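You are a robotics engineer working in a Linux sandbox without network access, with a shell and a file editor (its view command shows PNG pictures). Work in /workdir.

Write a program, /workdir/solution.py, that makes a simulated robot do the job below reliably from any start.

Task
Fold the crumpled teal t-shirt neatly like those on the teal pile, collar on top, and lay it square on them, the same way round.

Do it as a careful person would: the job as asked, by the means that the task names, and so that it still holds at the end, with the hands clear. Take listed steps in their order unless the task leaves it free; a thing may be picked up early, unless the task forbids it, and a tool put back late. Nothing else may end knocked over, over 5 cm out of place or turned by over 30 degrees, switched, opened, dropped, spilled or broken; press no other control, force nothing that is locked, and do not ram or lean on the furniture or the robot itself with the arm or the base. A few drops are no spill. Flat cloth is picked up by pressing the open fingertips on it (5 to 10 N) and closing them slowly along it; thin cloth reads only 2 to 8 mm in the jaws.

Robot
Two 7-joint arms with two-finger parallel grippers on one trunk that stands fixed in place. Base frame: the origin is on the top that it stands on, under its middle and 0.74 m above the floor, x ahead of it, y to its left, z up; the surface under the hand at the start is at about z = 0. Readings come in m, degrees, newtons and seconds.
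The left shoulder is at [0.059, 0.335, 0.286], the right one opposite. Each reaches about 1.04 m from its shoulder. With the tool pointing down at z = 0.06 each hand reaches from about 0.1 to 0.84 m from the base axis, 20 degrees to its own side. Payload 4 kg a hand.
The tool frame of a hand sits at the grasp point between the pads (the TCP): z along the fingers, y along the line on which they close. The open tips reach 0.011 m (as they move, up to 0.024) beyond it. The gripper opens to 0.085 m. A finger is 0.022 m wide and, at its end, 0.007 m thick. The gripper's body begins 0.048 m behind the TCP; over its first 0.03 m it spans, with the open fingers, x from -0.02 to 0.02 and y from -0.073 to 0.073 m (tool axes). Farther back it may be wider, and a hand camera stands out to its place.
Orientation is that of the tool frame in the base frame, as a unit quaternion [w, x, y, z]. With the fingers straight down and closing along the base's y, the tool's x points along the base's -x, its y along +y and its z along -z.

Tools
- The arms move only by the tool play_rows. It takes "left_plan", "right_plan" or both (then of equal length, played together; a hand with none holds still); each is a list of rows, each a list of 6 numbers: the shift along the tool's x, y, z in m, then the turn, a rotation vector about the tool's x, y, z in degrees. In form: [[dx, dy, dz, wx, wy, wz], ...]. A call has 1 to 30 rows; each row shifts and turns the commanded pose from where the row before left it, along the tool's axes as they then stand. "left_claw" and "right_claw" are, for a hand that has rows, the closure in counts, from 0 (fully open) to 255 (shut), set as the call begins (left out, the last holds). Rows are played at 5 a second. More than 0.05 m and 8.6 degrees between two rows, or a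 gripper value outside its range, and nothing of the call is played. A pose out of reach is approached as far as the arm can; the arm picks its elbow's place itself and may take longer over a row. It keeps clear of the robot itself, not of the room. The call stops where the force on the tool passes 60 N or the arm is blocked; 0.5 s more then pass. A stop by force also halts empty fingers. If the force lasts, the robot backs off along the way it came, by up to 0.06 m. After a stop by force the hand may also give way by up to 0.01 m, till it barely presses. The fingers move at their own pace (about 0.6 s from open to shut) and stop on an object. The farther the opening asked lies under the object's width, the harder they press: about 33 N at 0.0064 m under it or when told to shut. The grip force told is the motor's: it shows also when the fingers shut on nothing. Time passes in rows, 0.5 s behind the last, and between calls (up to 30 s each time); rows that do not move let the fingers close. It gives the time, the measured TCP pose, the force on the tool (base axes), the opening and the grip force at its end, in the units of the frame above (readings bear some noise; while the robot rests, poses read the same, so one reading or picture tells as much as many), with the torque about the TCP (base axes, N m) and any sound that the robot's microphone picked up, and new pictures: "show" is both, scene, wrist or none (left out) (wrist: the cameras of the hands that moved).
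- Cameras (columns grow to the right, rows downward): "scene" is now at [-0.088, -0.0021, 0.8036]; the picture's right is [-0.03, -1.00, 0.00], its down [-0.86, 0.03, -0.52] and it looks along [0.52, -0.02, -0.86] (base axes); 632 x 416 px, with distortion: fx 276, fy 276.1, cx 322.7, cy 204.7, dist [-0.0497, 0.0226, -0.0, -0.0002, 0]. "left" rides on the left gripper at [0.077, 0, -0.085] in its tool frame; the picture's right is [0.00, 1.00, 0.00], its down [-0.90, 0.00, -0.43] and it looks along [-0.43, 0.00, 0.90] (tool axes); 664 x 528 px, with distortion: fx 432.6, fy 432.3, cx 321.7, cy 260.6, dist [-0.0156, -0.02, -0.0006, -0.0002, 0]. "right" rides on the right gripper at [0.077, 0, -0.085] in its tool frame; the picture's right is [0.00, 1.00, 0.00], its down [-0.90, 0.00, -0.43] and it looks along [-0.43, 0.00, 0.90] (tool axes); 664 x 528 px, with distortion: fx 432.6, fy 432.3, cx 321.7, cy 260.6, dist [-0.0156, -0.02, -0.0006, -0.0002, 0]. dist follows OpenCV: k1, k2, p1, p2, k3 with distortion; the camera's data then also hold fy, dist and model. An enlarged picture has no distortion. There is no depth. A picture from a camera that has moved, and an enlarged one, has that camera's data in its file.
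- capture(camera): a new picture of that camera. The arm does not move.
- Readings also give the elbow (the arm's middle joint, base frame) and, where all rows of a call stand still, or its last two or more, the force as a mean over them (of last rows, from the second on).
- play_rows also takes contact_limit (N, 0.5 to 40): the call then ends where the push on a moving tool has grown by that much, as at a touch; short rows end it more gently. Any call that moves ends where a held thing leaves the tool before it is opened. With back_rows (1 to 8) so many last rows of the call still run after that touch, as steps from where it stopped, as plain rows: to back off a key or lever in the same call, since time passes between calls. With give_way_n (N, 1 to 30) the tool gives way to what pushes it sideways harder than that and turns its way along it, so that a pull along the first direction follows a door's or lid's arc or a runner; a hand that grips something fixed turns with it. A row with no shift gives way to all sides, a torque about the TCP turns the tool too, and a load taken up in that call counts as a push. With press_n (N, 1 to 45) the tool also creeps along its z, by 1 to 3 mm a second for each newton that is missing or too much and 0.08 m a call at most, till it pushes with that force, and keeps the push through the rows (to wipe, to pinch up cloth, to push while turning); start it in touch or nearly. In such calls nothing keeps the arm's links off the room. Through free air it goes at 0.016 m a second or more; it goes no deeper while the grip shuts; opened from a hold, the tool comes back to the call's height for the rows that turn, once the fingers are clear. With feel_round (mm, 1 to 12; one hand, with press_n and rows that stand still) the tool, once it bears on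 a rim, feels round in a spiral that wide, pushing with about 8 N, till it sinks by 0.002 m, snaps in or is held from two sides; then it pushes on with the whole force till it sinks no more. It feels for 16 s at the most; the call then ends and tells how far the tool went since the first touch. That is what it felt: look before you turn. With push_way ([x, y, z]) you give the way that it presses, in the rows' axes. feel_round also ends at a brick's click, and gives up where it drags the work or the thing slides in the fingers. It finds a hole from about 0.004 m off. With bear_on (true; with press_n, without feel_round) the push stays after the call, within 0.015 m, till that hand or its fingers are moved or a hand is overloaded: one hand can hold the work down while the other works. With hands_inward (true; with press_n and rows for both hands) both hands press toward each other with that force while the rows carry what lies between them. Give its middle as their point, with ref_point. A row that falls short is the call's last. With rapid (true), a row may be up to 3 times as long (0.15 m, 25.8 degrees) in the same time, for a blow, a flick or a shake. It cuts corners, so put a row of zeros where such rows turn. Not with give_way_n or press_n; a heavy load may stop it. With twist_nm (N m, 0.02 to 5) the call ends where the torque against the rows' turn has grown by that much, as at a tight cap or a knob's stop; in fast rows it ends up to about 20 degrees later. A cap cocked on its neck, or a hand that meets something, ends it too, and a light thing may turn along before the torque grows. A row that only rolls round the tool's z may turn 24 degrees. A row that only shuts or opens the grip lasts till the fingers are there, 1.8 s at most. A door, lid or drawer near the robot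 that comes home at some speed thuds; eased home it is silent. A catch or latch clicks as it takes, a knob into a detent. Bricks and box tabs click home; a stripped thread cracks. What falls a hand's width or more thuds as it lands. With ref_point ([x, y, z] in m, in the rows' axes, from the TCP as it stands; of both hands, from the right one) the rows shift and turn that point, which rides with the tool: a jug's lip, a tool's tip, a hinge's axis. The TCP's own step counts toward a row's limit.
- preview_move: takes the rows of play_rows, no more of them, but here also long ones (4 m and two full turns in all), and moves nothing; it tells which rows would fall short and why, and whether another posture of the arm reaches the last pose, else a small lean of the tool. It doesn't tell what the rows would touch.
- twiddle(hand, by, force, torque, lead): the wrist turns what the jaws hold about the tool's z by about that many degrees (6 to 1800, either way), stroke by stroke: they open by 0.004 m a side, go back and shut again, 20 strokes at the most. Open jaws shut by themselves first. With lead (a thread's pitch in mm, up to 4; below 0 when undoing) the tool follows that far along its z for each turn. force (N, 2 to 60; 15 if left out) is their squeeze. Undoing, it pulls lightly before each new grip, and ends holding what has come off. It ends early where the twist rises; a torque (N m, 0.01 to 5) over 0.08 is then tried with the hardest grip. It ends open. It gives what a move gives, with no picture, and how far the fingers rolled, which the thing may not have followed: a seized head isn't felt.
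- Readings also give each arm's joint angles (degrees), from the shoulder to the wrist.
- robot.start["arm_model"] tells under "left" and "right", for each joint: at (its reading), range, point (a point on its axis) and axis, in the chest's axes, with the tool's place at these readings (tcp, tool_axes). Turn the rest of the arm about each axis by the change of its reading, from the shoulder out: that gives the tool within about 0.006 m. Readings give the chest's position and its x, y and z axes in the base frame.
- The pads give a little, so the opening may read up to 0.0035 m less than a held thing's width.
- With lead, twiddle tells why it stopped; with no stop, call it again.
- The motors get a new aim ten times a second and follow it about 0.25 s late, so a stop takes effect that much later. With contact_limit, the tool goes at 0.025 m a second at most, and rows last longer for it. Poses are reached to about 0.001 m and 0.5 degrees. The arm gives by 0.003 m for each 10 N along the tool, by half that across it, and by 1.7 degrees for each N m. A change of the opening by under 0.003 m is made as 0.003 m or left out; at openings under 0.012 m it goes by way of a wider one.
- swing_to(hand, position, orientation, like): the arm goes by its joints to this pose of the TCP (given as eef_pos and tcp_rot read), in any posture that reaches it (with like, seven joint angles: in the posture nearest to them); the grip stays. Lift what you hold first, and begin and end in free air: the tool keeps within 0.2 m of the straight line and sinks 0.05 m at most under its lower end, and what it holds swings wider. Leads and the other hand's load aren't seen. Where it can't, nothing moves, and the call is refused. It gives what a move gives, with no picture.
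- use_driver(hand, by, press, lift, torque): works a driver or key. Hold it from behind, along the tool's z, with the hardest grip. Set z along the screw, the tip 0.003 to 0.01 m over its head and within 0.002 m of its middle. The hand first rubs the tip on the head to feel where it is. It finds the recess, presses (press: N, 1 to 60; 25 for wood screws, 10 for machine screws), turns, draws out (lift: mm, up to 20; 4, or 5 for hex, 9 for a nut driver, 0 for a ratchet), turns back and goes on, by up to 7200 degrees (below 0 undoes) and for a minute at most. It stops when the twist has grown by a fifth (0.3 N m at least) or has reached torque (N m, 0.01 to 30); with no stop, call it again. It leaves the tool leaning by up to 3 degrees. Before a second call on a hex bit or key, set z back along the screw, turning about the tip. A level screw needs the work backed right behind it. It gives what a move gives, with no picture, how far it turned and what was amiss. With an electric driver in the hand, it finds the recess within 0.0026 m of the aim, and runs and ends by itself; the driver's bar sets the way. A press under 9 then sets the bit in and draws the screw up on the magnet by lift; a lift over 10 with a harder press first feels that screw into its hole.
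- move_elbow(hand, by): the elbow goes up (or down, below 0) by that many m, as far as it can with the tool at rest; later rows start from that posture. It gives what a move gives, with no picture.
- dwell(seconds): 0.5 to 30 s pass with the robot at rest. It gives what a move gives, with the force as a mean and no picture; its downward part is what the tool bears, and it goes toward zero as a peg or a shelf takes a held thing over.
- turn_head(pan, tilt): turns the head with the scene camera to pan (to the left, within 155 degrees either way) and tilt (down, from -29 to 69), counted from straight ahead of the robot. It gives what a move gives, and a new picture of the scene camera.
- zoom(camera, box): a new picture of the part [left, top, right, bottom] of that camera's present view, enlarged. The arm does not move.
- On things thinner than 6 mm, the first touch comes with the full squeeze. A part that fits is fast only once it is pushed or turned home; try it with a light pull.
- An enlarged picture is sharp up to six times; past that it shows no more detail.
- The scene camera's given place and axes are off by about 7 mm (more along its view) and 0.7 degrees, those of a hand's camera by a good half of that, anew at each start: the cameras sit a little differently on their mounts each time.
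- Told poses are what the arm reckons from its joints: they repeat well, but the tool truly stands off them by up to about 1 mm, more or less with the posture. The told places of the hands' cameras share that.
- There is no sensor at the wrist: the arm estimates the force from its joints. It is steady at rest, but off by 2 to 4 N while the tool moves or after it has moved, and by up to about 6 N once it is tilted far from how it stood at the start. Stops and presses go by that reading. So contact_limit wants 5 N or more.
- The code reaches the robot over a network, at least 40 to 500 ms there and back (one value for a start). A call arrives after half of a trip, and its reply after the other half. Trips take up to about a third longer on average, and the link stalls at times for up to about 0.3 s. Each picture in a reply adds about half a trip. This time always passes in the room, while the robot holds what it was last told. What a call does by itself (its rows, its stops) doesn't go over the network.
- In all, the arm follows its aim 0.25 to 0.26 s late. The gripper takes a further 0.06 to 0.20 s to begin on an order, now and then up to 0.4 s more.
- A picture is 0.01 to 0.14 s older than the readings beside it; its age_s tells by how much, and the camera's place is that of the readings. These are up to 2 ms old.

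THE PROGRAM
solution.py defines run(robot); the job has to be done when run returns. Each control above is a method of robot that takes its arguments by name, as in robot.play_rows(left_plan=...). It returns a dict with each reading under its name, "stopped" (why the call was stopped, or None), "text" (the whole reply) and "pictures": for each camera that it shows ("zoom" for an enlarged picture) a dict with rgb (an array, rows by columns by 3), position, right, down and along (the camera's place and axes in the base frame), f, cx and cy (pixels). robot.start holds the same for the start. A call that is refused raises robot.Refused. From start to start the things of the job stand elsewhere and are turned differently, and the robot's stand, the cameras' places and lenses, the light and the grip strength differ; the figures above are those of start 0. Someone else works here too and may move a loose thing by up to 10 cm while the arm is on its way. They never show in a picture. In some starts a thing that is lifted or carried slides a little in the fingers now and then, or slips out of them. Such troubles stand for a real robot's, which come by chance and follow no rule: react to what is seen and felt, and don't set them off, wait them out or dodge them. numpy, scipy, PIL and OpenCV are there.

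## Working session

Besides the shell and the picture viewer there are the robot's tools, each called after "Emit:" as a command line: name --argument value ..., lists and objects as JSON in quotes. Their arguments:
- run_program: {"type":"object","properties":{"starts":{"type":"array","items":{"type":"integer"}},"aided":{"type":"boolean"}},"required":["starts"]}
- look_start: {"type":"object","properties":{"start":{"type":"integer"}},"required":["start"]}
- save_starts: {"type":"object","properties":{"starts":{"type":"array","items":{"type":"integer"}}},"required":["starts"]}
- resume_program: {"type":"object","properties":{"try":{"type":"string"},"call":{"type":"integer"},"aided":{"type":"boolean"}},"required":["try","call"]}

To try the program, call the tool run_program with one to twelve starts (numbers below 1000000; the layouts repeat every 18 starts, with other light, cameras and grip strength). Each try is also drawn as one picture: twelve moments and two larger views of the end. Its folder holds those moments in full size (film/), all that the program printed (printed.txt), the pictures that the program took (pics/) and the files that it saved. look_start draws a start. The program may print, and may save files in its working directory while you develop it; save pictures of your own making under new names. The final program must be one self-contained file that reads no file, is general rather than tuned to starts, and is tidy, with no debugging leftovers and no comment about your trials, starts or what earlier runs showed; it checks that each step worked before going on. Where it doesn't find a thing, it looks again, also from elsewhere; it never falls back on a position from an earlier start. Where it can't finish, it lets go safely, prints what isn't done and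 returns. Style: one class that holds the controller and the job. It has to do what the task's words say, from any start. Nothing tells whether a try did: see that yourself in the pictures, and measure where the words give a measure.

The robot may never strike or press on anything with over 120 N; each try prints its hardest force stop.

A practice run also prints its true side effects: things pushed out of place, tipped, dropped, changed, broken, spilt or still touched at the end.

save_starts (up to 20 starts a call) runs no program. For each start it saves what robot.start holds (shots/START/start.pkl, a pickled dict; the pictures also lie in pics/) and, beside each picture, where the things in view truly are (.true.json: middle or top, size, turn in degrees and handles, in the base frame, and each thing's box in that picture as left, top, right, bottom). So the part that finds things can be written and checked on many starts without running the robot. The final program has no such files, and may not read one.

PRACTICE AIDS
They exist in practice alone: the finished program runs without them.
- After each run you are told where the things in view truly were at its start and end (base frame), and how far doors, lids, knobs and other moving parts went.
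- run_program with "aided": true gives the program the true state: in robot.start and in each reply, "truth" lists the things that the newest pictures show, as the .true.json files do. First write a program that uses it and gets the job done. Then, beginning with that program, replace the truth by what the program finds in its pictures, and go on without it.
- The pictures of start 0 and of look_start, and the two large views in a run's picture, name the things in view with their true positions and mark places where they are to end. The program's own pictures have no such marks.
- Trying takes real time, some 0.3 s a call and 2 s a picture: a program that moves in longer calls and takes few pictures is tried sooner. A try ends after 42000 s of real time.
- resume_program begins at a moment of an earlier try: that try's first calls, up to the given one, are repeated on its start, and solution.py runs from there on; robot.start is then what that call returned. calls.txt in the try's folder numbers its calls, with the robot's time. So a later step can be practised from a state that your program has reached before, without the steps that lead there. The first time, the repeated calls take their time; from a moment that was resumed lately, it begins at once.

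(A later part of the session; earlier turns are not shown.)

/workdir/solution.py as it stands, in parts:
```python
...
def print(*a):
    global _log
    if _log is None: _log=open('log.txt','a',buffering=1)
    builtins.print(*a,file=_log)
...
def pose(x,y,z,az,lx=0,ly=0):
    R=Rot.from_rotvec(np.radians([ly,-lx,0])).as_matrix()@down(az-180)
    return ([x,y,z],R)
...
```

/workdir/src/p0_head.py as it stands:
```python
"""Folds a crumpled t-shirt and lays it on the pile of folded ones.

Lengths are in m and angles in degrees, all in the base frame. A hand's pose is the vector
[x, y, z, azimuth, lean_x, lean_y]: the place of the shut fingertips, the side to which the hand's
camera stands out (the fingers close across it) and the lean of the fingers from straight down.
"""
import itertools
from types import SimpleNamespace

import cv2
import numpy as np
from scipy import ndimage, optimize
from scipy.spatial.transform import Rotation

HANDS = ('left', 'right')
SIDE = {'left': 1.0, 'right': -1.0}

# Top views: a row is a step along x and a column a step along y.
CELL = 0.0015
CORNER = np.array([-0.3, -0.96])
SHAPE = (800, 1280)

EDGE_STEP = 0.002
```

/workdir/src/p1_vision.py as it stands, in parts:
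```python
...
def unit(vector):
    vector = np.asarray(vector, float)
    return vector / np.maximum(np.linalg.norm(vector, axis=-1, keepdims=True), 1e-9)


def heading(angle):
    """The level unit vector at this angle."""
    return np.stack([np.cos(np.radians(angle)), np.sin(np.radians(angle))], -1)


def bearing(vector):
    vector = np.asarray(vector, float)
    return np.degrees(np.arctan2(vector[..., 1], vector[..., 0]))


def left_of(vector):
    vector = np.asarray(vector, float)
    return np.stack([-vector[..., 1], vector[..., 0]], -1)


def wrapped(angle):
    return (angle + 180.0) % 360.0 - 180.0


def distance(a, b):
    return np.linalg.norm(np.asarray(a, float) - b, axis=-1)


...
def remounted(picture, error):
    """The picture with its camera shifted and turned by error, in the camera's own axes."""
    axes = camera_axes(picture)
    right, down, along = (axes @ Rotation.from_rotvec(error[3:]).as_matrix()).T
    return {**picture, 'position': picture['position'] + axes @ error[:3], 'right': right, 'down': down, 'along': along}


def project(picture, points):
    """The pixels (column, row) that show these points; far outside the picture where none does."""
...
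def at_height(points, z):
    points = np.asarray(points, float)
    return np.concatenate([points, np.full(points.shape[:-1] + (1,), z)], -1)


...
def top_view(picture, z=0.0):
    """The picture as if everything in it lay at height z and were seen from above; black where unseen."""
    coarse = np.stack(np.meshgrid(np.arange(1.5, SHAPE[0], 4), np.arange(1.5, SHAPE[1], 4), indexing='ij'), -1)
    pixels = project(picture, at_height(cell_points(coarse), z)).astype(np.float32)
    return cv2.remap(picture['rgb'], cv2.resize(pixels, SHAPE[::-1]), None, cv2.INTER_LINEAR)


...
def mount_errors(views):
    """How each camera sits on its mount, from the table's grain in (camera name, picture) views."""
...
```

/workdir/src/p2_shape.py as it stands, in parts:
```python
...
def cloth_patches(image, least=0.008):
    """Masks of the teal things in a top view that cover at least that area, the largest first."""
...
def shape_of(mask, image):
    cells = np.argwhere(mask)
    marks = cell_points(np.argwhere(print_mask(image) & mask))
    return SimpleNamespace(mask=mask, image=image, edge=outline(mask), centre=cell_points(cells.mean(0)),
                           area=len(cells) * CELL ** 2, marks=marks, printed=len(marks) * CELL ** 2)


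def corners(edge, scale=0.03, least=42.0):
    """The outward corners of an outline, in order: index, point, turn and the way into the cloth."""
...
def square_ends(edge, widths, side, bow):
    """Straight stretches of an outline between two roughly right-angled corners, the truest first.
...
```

View /workdir/pics/m.png

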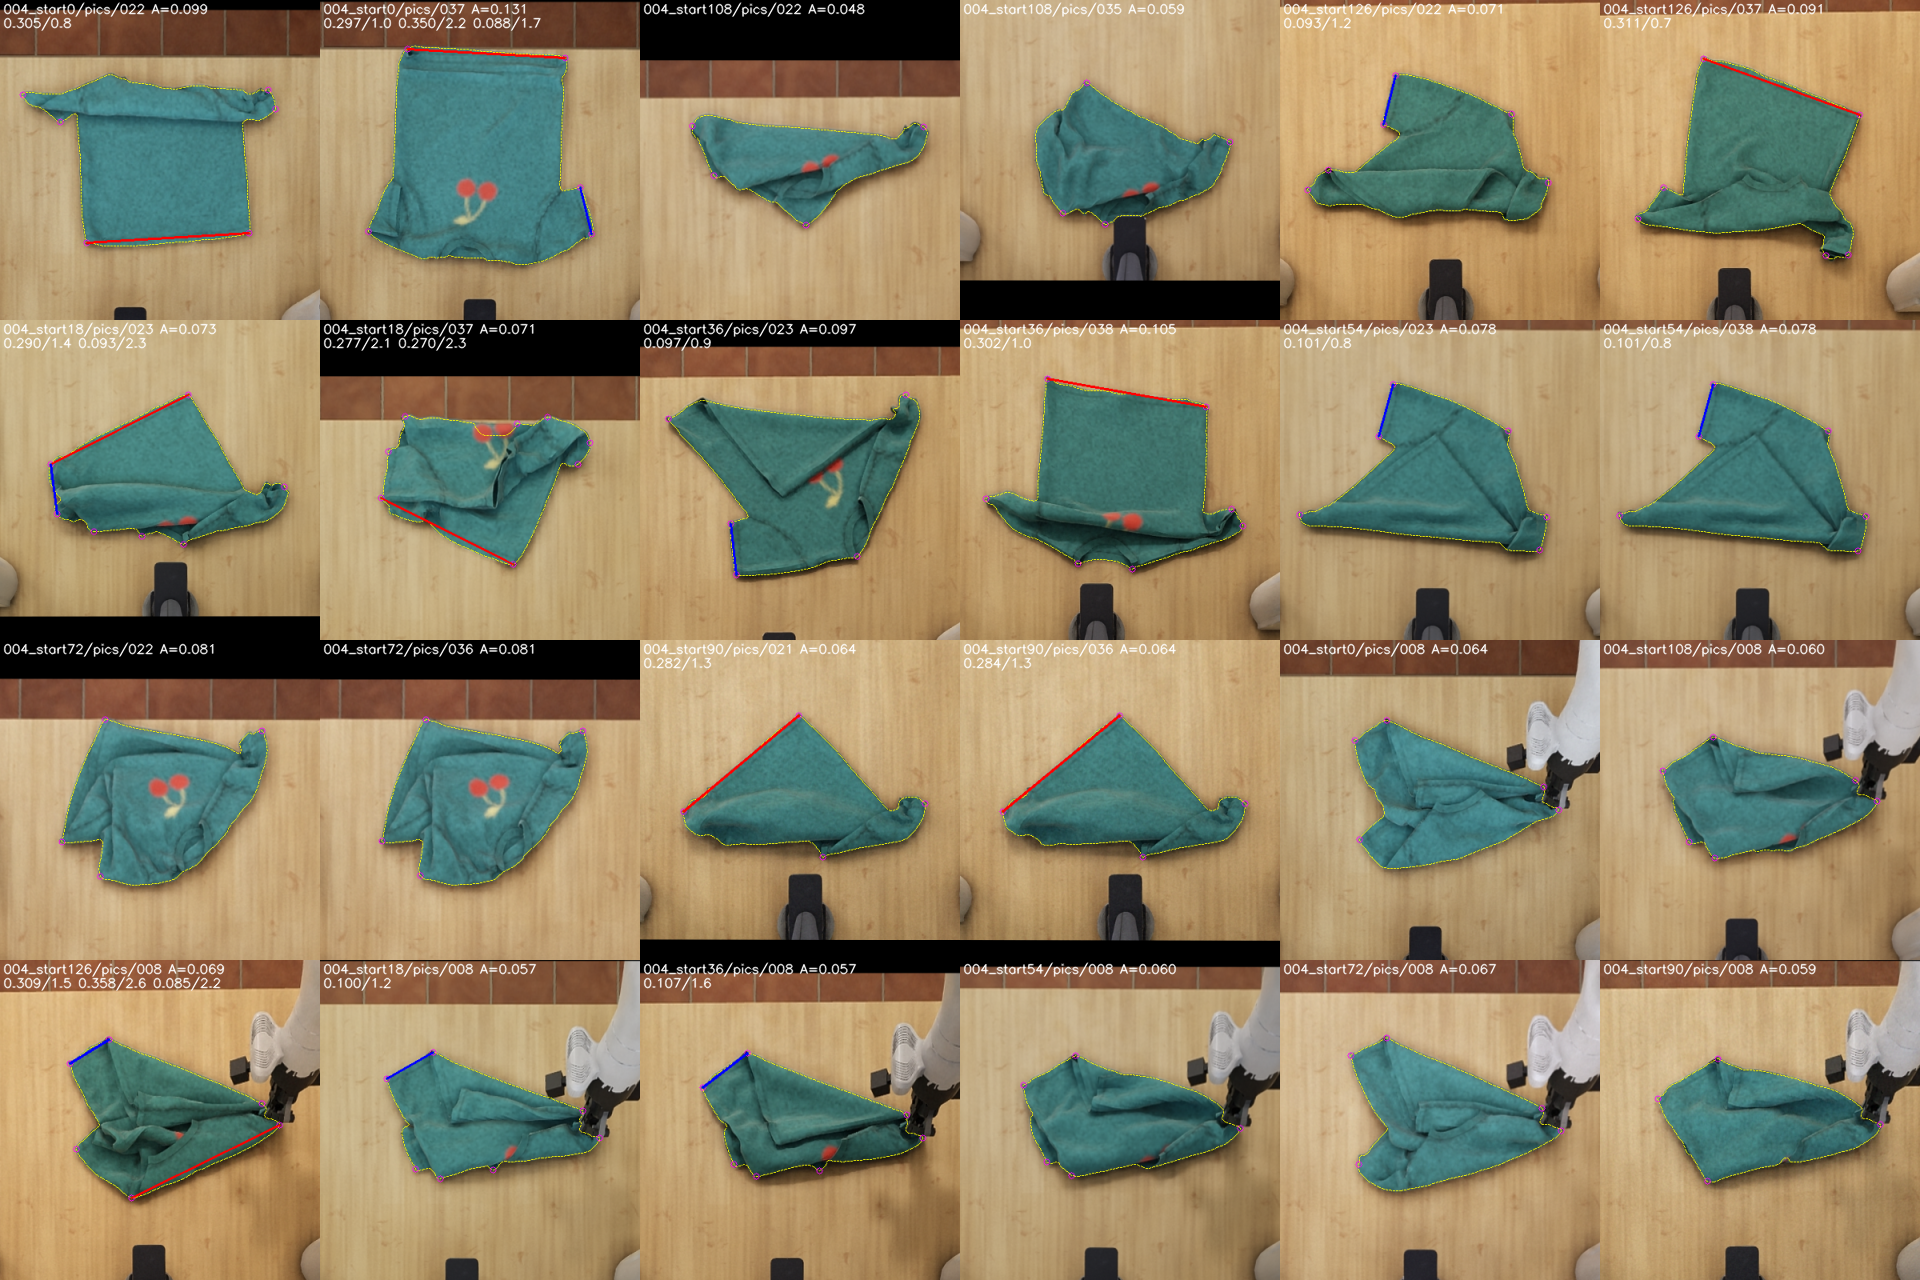

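```bash
cd /workdir/src && cat >> p0_head.py <<'E'
# The robot
TIP = 0.024                     # shut fingertips beyond the TCP
FULL_OPENING = 0.0855
UPPER_ARM, FOREARM, HAND = 0.4208, 0.3143, 0.3335
SHOULDER = {hand: np.array([0.06, 0.33 * SIDE[hand], 0.2858]) for hand in HANDS}
ROW_TURN = 8.0

E
cat > p3_arm.py <<'E'

# ---------------------------------------------------------------- arms

def tool_axes(poses):
    """The tool's x, y and z axes, as columns, for any number of poses."""
    poses = np.asarray(poses, float)
    flat = poses.reshape(-1, 6)
    turn = Rotation.from_rotvec(np.radians(flat[:, 3:4] - 180) * [0, 0, 1])
    lean = Rotation.from_rotvec(at_height(-left_of(np.radians(flat[:, 4:])), 0.0))
    return ((lean * turn).as_matrix() * [-1, 1, -1]).reshape(poses.shape[:-1] + (3, 3))


def read_pose(reply, hand, near):
    """The measured pose of a hand, with the azimuth that is closest to near."""
    axes = Rotation.from_quat(np.roll(reply[f'{hand}_tcp_rot'], -1)).as_matrix()
    lean = np.degrees(np.arccos(np.clip(-axes[2, 2], -1, 1))) * unit(axes[:2, 2])
    level = tool_axes([0, 0, 0, 0, *lean])
    azimuth = np.degrees(np.arctan2(-axes[:, 0] @ level[:, 1], axes[:, 0] @ level[:, 0]))
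    return np.r_[reply[f'{hand}_eef_pos'] + TIP * axes[:, 2], near + wrapped(azimuth - near), lean]


def rows_between(poses):
    """The rows of play_rows that lead through these poses."""
    axes = tool_axes(poses)
    tcp = np.asarray(poses)[:, :3] - TIP * axes[..., 2]
    shifts = np.einsum('nij,ni->nj', axes[:-1], np.diff(tcp, axis=0))
    turns = Rotation.from_matrix(np.einsum('nij,nik->njk', axes[:-1], axes[1:])).as_rotvec(degrees=True)
    return np.hstack([shifts, turns]).tolist()

E
cd /workdir/dev && cat > e5.py <<'E'
import time, os, re, builtins, pickle
np.set_printoptions(precision=3, suppress=True, linewidth=200)
_log=open('log.txt','a',buffering=1)
def log(*a): builtins.print(*a,file=_log)
def start_no(): return int(re.findall(r'start(\d+)',os.getcwd())[-1])
def P(xy,z,az,lean=(0,0)): return np.r_[xy[0],xy[1],z,az,lean[0],lean[1]].astype(float)
def near(a,ref,period=180): return ref+(a-ref+period/2)%period-period/2
class X:
    def __init__(s,robot):
        s.robot=robot; s.reply=robot.start; s.t0=time.time(); s.n=0; s.errors={k:np.zeros(6) for k in ('scene',*HANDS)}
        s.pose={}
        for h in HANDS:
            fa=bearing(np.array(s.reply[h+'_eef_pos'])-s.reply[h+'_elbow'])
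            s.pose[h]=read_pose(s.reply,h,fa-SIDE[h]*s.reply[h+'_joint angles'][6])
    def up(s,r,tag=''):
        if 'left_eef_pos' in r: s.reply=r
        l=s.reply; s.n+=1
        log(f"{s.n}[{tag}] t={l['t']} w={time.time()-s.t0:.0f} stop={str(r.get('stopped'))[:40]} ",*[f"{h[0]}: {read_pose(l,h,s.pose[h][3])} F{np.array(l[h+'_wrist_force'])} o={l[h+'_opening']}" for h in HANDS])
        for ln in r['text'].split('\n'):
            if 'reach' in ln or 'sound' in ln or 'heard' in ln or 'short' in ln: log('     !',ln[:200])
        for t in r.get('truth') or []:
            if 'own_corners' in t:
                s.truth=t
                if tag.startswith('look'): log('     truth',{k:v for k,v in t.items() if k not in('box','name')})
            elif tag.startswith('look') and 'shirt' in t['name']: log('     pile',t['centre'],t.get('yaw'),t.get('size'))
        return r
    def tr(s):
        t=s.truth; c=np.array(t['own_corners'])[:,:2]; return dict(HA=c[0],HB=c[1],SB=c[2],SA=c[3],N=np.array(t['neck'][:2]),C=np.array(t['centre'][:2]))
    def move(s,ways,step=0.045,hold=0,tag='',opening=None,**kw):
        paths={h:[s.pose[h]] for h in ways}
        for k in range(len(next(iter(ways.values())))):
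            d={h:np.array(ways[h][k],float)-paths[h][-1] for h in ways}
            n=max(1,max(int(np.ceil(max((np.linalg.norm(v[:3])+TIP*np.radians(np.linalg.norm(v[4:])))/step,np.linalg.norm(v[3:])/ROW_TURN)-1e-6)) for v in d.values()))
            for h in ways: a=paths[h][-1]; paths[h]+=[a+d[h]*i/n for i in range(1,n+1)]
        for h in ways: paths[h]+=[paths[h][-1]]*hold
        N=len(next(iter(paths.values())))-1
        for a in range(0,N,30):
            k=dict(kw)
            if a+30<N: k.pop('show',None)
            if opening is not None: k.update({h+'_claw':int(round(255*(1-opening/FULL_OPENING))) for h in ways})
            r=s.robot.play_rows(**{h+'_plan':rows_between(paths[h][a:a+31]) for h in ways},**k)
            short='out of reach' in r['text']
            for h in ways: s.pose[h]=paths[h][min(a+30,N)]
            if r['stopped'] or short:
                for h in ways: s.pose[h]=read_pose(r,h,s.pose[h][3])
            s.up(r,tag)
            if r['stopped'] or short: break
        return r
    def jaws(s,hs,w,**kw): return s.move({h:[s.pose[h]] for h in hs},opening=w,tag=f'jaws{w}',**kw)
    def park(s,hs=HANDS):
        s.move({h:[P([0.36,0.36*SIDE[h]],0.33,0)+[0,0,0,np.clip(s.pose[h][3],-110,110),0,0]] for h in hs},tag='park',step=0.049)
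        for h in hs: s.pose[h]=read_pose(s.reply,h,s.pose[h][3])
    def zoom(s,box=(-0.0,0.62,-0.38,0.38),tag=''):
        c=s.scene; Q=np.array([[x,y,0] for x in box[:2] for y in box[2:]])
        u,v=project({**c,'dist':np.zeros(5)},Q).T
        b=[int(max(0,u.min())),int(max(0,v.min())),int(min(631,u.max())),int(min(415,v.max()))]
        return s.up(s.robot.zoom(camera='scene',box=b),'look '+tag)['pictures']['zoom']
    def look(s,tag,z=0.003):
        c=remounted(s.zoom(tag=tag),s.errors['scene']); im=top_view(c,z)
        S=[shape_of(m,im) for m in cloth_patches(im)]
        sh=min(S,key=lambda q:distance(q.centre,s.tr()['C']))
        log('     area',sh.area,'print',sh.printed,'corners',[tuple(k.point.round(3).tolist()) for k in corners(sh.edge)])
        return sh
    def calibrate(s):
        s.scene=s.up(s.robot.turn_head(pan=0,tilt=62),'head')['pictures']['scene']; V=[]
        for x,y,az,l in ((0.42,0.22,-60,0),(0.42,0.22,0,15),(0.36,0.26,60,0)):
            r=s.move({h:[P([x,y*SIDE[h]],0.33,az*SIDE[h],[l,0])] for h in HANDS},show='wrist',tag='cal')
            V+=[(h,r['pictures'][h]) for h in HANDS]
        s.errors,n=mount_errors([('scene',s.zoom(tag='cal'))]+V); log('cal',n,s.errors); pickle.dump(s.errors,open('errors.pkl','wb'))
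    def pinch(s,G,w=0.045,z=-0.003):
        """G: hand -> (point, azimuth[, lean])"""
        W={}
        for h,(p,az,*lean) in G.items():
            lean=lean[0] if lean else (0,0); zz=z+0.011*np.sin(np.radians(np.linalg.norm(lean)))
            mid=(s.pose[h]+P(p,0.07,az,lean))/2; mid[2]=max(mid[2],0.12)
            W[h]=[mid]+[P(p,q,az,lean) for q in (0.07,zz+0.02,zz+0.005,zz)]
        s.move(W,opening=w,tag='down'); s.jaws(list(G),0,show='wrist')
    def release(s,hs,w=0.04):
        s.jaws(hs,w); W={}
        for h in hs:
            a=s.pose[h].copy(); a[:3]-=0.035*tool_axes(a)[:,2]; a[2]+=0.005; b=a.copy(); b[2]+=0.08; b[4:]*=0.4; W[h]=[a,b]
        s.move(W,tag='up')
    def lay(s,way,L,span,x0=0.33,y0=0.0,stretch=True,lean=0,zend=0.012,xend=None):
        az={h:90*round(s.pose[h][3]/90) for h in HANDS}
        def Q(x,z,d,l=0):
            out={}
            for h in HANDS:
                p=np.array([x,y0+SIDE[h]*d/2]); r=p-SHOULDER[h][:2]; rr=np.linalg.norm(r)
                ll=np.array([l,0.]); extra=0
                if z>0.3 and rr>0.3: extra=np.interp(z,[0.3,0.45],[0,1])*np.interp(rr,[0.3,0.55],[10,22])
                if z<0.25: extra=-np.degrees(np.arcsin(np.clip((0.28-rr)/HAND,0,1)))
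                along=ll@unit(r)
                if extra>0 and along<extra: ll=ll+(extra-along)*unit(r)
                if extra<0 and along>extra: ll=ll+(extra-along)*unit(r)
                out[h]=P(p,z,az[h],ll)
            return out
        def go(ps,**k): return s.move({h:[p[h] for p in ps] for h in HANDS},**k)
        d0=min(span,distance(s.pose['left'][:2],s.pose['right'][:2])); H=L+0.035
        xe=x0+way*L/2 if xend is None else xend; xs=xe-way*(L+0.0)
        xm=x0 if stretch else xs-way*0.02
        go([{h:s.pose[h]+[0,0,0.15,0,0,0] for h in HANDS},Q((xm+x0)/2,H,d0),Q(xm,H,d0)],tag='lift')
        if stretch:
            go([Q(x0,H,span+0.12)],contact_limit=5,step=0.01,tag='stretch')
            span=distance(s.pose['left'][:2],s.pose['right'][:2])-0.012; log('span',span)
        else: s.up(s.robot.capture(camera='scene'),'hang')
        go([Q(xs-way*0.02,H,span),Q(xs,L,span),Q(xs+way*0.12,L-0.08,span),Q(xe-way*0.06,0.08,span,-way*lean*0.8),Q(xe,zend,span,-way*lean)],tag='lay')
        s.release(HANDS); s.park()
    def two(s,pa,pb,ua,ub,close,inset,w):
        """close: 'across', 'along' or 'inward'"""
        if pa[1]<pb[1]: pa,pb,ua,ub=pb,pa,ub,ua
        G={}
        for h,p,u in (('left',pa,ua),('right',pb,ub)):
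            c=bearing(pa-pb)+90 if close=='across' else bearing(pa-pb) if close=='along' else bearing(u)
            G[h]=(p+inset*u,near(c+90,30*SIDE[h]))
        s.pinch(G,w)
def flat_frame(sh,T):
    """origin at hem middle, v toward the collar"""
    E=[e for e in square_ends(sh.edge,(0.26,0.36),0.09,0.03)]
    hm=(T['HA']+T['HB'])/2
    E=[e for e in E if distance(e.middle,hm)<0.06]
    if E: o,v=E[0].middle,E[0].inward
    else: log('NO HEM'); o,v=hm,unit(T['N']-hm)
    for _ in range(2):
        u=-left_of(v); q=np.stack([(sh.edge-o)@u,(sh.edge-o)@v],1)
        vs=np.arange(0.04,0.18,0.01); mid=[(q[abs(q[:,1]-t)<0.005,0].max()+q[abs(q[:,1]-t)<0.005,0].min())/2 for t in vs]
        k,c=np.polyfit(vs,mid,1); o=o+c*u; v=unit(v+k*u)
    u=-left_of(v)
    return o,u,v
def run(robot):
    s=X(robot); k=(start_no()//18)%12
    V=dict(hem=[('across',0.032,0.014,0),('inward',0.035,0.018,35),('along',0.035,0.018,35),('across',0.032,0.014,35)][k%4],
           side=[('u',0,0.7),('u',35,0.7),('v',0,0.7)][k%3],tipat=k//6,
           up=[('v',0),('v',35),('u',0),('v',35)][(k//3)%4],
           carry=[('v',0.06,0.012,45),('v',0.045,0.008,20),('u',0.06,0.02,45),('v',0.075,0.02,60)][(k+k//4)%4])
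    log(V); print(V)
    s.calibrate(); s.park(['left'])
    sh=s.look('heap'); i=distance(sh.edge,sh.centre).argmax(); tip=sh.edge[i]; u=unit(sh.centre-tip)
    s.pinch({'right':(tip+0.018*u,near(bearing(u),-60))})
    s.move({'right':[P([0.30,0.10],0.22,90,[5,8]),P([0.33,0.18],0.47,90,[15,26]),P([0.33,0.18],0.41,90,[10,17]),P([0.33,0.0],0.26,90,[5,8]),P([0.33,-0.22],0.025,90)]},tag='line') if s.pose['right'][3]>0 else \
    s.move({'right':[P([0.30,0.10],0.22,-90,[5,8]),P([0.33,0.18],0.47,-90,[15,26]),P([0.33,0.18],0.41,-90,[10,17]),P([0.33,0.0],0.26,-90,[5,8]),P([0.33,-0.22],0.025,-90)]},tag='line')
    sh=s.look('line'); T=s.tr(); u=unit(T['C']-T['HB'])
    s.pinch({'left':(T['HB']+0.018*u,90)},0.04)
    s.lay(1 if k%2 else -1,0.28,0.38,x0=0.33)
    for tries in range(3):
        sh=s.look('diag'); T=s.tr()
        H=square_ends(sh.edge,(0.27,0.35),0.09,0.025); H=[e for e in H if e.flaw<1.4 and distance(e.middle,(T['HA']+T['HB'])/2)<0.025]
        if H: break
        pts={}
        for n in ('SA','SB'):
            i=distance(sh.edge,T[n]).argmin(); pts[n]=sh.edge[i] if distance(sh.edge[i],T[n])<0.04 else T[n]
        s.two(pts['SA'],pts['SB'],unit(T['C']-pts['SA']),unit(T['C']-pts['SB']),'across',0.018,0.04)
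        s.lay(-1 if k%4<2 else 1,0.32,0.36,x0=0.32)
    else: return
    e=H[0]; close,w,inset,lean=V['hem']
    s.two(e.points[0],e.points[1],unit(e.inward+e.across),unit(e.inward-e.across),close,inset*1.2,w)
    way=-1 if distance(s.pose['left'][:2],T['HB'])<distance(s.pose['left'][:2],T['HA']) else 1
    span=distance(s.pose['left'][:2],s.pose['right'][:2])+0.006
    s.lay(way,0.415,span,stretch=False,lean=lean if way>0 else 0,xend=0.53 if way>0 else 0.125)
    sh=s.look('flat'); T=s.tr(); o,u,v=flat_frame(sh,T); log('frame',o,u,v)
    W=0.094
    for n,sg in enumerate((1,-1)):
        if n: sh=s.look('side1')
        q=np.stack([sg*((sh.edge-o)@u),(sh.edge-o)@v],1)
        hc=q[(q@[1,-1]).argmax()]; hp=hc+[-0.013,0.014]
        sl=q[q[:,1]>0.2]; tip=sl[(sl@[1,0.25]).argmax()]
        sp=tip+([-0.018,-0.010] if V['tipat'] else [-0.035,-0.03]); log('fold',hc,tip)
        world=lambda t:o+sg*t[0]*u+t[1]*v
        close,lean,rise=V['side']
        pts=sorted([hp,sp],key=lambda t:world(t)[0])
        side=np.sign(sg*u[1]); own='left' if side>0 else 'right'; other='right' if side>0 else 'left'
        A={other:pts[0],own:pts[1]}
        az={h:(near(bearing(v),0) if close=='u' else near(bearing(u),90*SIDE[h]*(-1 if h==own else 1)*(1 if h==own else -1))) for h in A}
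        s.pinch({h:(world(t),az[h]) for h,t in A.items()},0.036)
        Wy={}
        for h,t in A.items():
            d=t[0]-W; Wy[h]=[P(world([W+d*c,t[1]]),max(zz*d*rise,0)+0.012,az[h],sg*u*lean*l) for c,zz,l in ((0.9,0.2,0),(0.5,0.75,0.1),(0,1.0,0.4),(-0.5,0.7,0.8),(-0.9,0.2,1),(-1,0.03,1))]
        s.move(Wy,step=0.03,tag='side',show='scene'); s.release(HANDS,0.03); s.park()
    sh=s.look('side2',0.01); q=np.stack([(sh.edge-o)@u,(sh.edge-o)@v],1)
    top=q[:,1].max(); low=np.median(q[(abs(q[:,0])<0.07)&(q[:,1]<0.1),1]); b=q[(q[:,1]>0.03)&(q[:,1]<0.1),0]; mid=(b.max()+b.min())/2
    log('strip',top,low,b.min(),b.max())
    world=lambda t:o+t[0]*u+t[1]*v
    fold=top-0.222-0.006; close,lean=V['up']; A={}
    for sg in (1,-1): A['left' if sg*u[1]>0 else 'right']=np.array([mid+sg*0.066,low+0.014])
    az={h:(near(bearing(u),80*SIDE[h]) if close=='v' else near(bearing(v),0)) for h in A}
    out={h:np.array([0,-SIDE[h]*(12. if close=='v' else 0)]) for h in A}
    s.pinch({h:(world(t),az[h],out[h]) for h,t in A.items()},0.04 if close=='v' else 0.032)
    Wy={}
    for h,t in A.items():
        d=fold-t[1]; Wy[h]=[P(world([t[0],fold-d*c]),zz*d*0.75+0.016,az[h],out[h]-v*lean*l) for c,zz,l in ((0.9,0.15,0),(0.5,0.7,0.1),(0,1.0,0.4),(-0.5,0.7,0.8),(-0.9,0.2,1),(-1,0.04,1))]
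    s.move(Wy,step=0.035,tag='hemup',show='scene'); s.release(HANDS,0.03); s.park()
    sh=s.look('packet',0.015); q=np.stack([(sh.edge-o)@u,(sh.edge-o)@v],1)
    end=np.median(q[(abs(q[:,0]-mid)<0.05)&(q[:,1]<fold+0.08),1]); b=q[abs(q[:,1]-end-0.06)<0.03,0]; mid=(b.max()+b.min())/2
    L=q[:,1].max()-end; log('packet',L,b.max()-b.min())
    close,w,inset,lean=V['carry']; p=world([mid,end+inset])
    turn=wrapped(1-bearing(v))
    if close=='v': az=near(bearing(u),-90 if abs(turn)>90 else 90)
    else: az=near(bearing(v),-170 if abs(turn)>90 else 0)
    if abs(turn)>90: turn%=360
    s.pinch({'left':(p,az)},w)
    pc=np.array([0.332,0.443]); D=heading(1.); x0=pc-0.115*D; x1=pc+(0.1145-inset-0.004)*D; a2=az+turn
    s.move({'left':[P(p+0.03*v,0.06,az),P(p+0.12*v,0.18,az),P(p+0.17*v,L+0.11,az)]},step=0.035,tag='lift',show='scene')
    s.move({'left':[P([0.3,0.25],L+0.11,az+turn/2),P(x0-0.045*D,L+0.11,a2,[-8,-5])]},tag='carry',hold=2,show='scene')
    s.move({'left':[P(x0-0.045*D,L+0.02,a2,[-15,-8]),P(x0+0.02*D,L+0.012,a2,[-15,-8]),P((x0+x1)/2+0.025*D,L/2+0.06,a2,-0.7*lean*D+[-8,0]),P(x1-0.02*D,0.085,a2,-lean*D),P(x1,0.058,a2,-lean*D)]},step=0.025,tag='put',show='scene')
    s.release(['left'],0.05)
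    s.move({'left':[P([0.42,0.443],0.28,0)]},tag='look end',show='both',opening=0.085)
    s.zoom((0.1,0.55,0.2,0.68),'end')
E
cat > mk.sh <<'E'
#!/bin/bash
cd /workdir; cat src/p0_head.py src/p1_vision.py src/p2_shape.py src/p3_arm.py dev/$1 > solution.py; python3 -m py_compile solution.py; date
E
./mk.sh e5.py
```

```text
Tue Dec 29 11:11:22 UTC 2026
```

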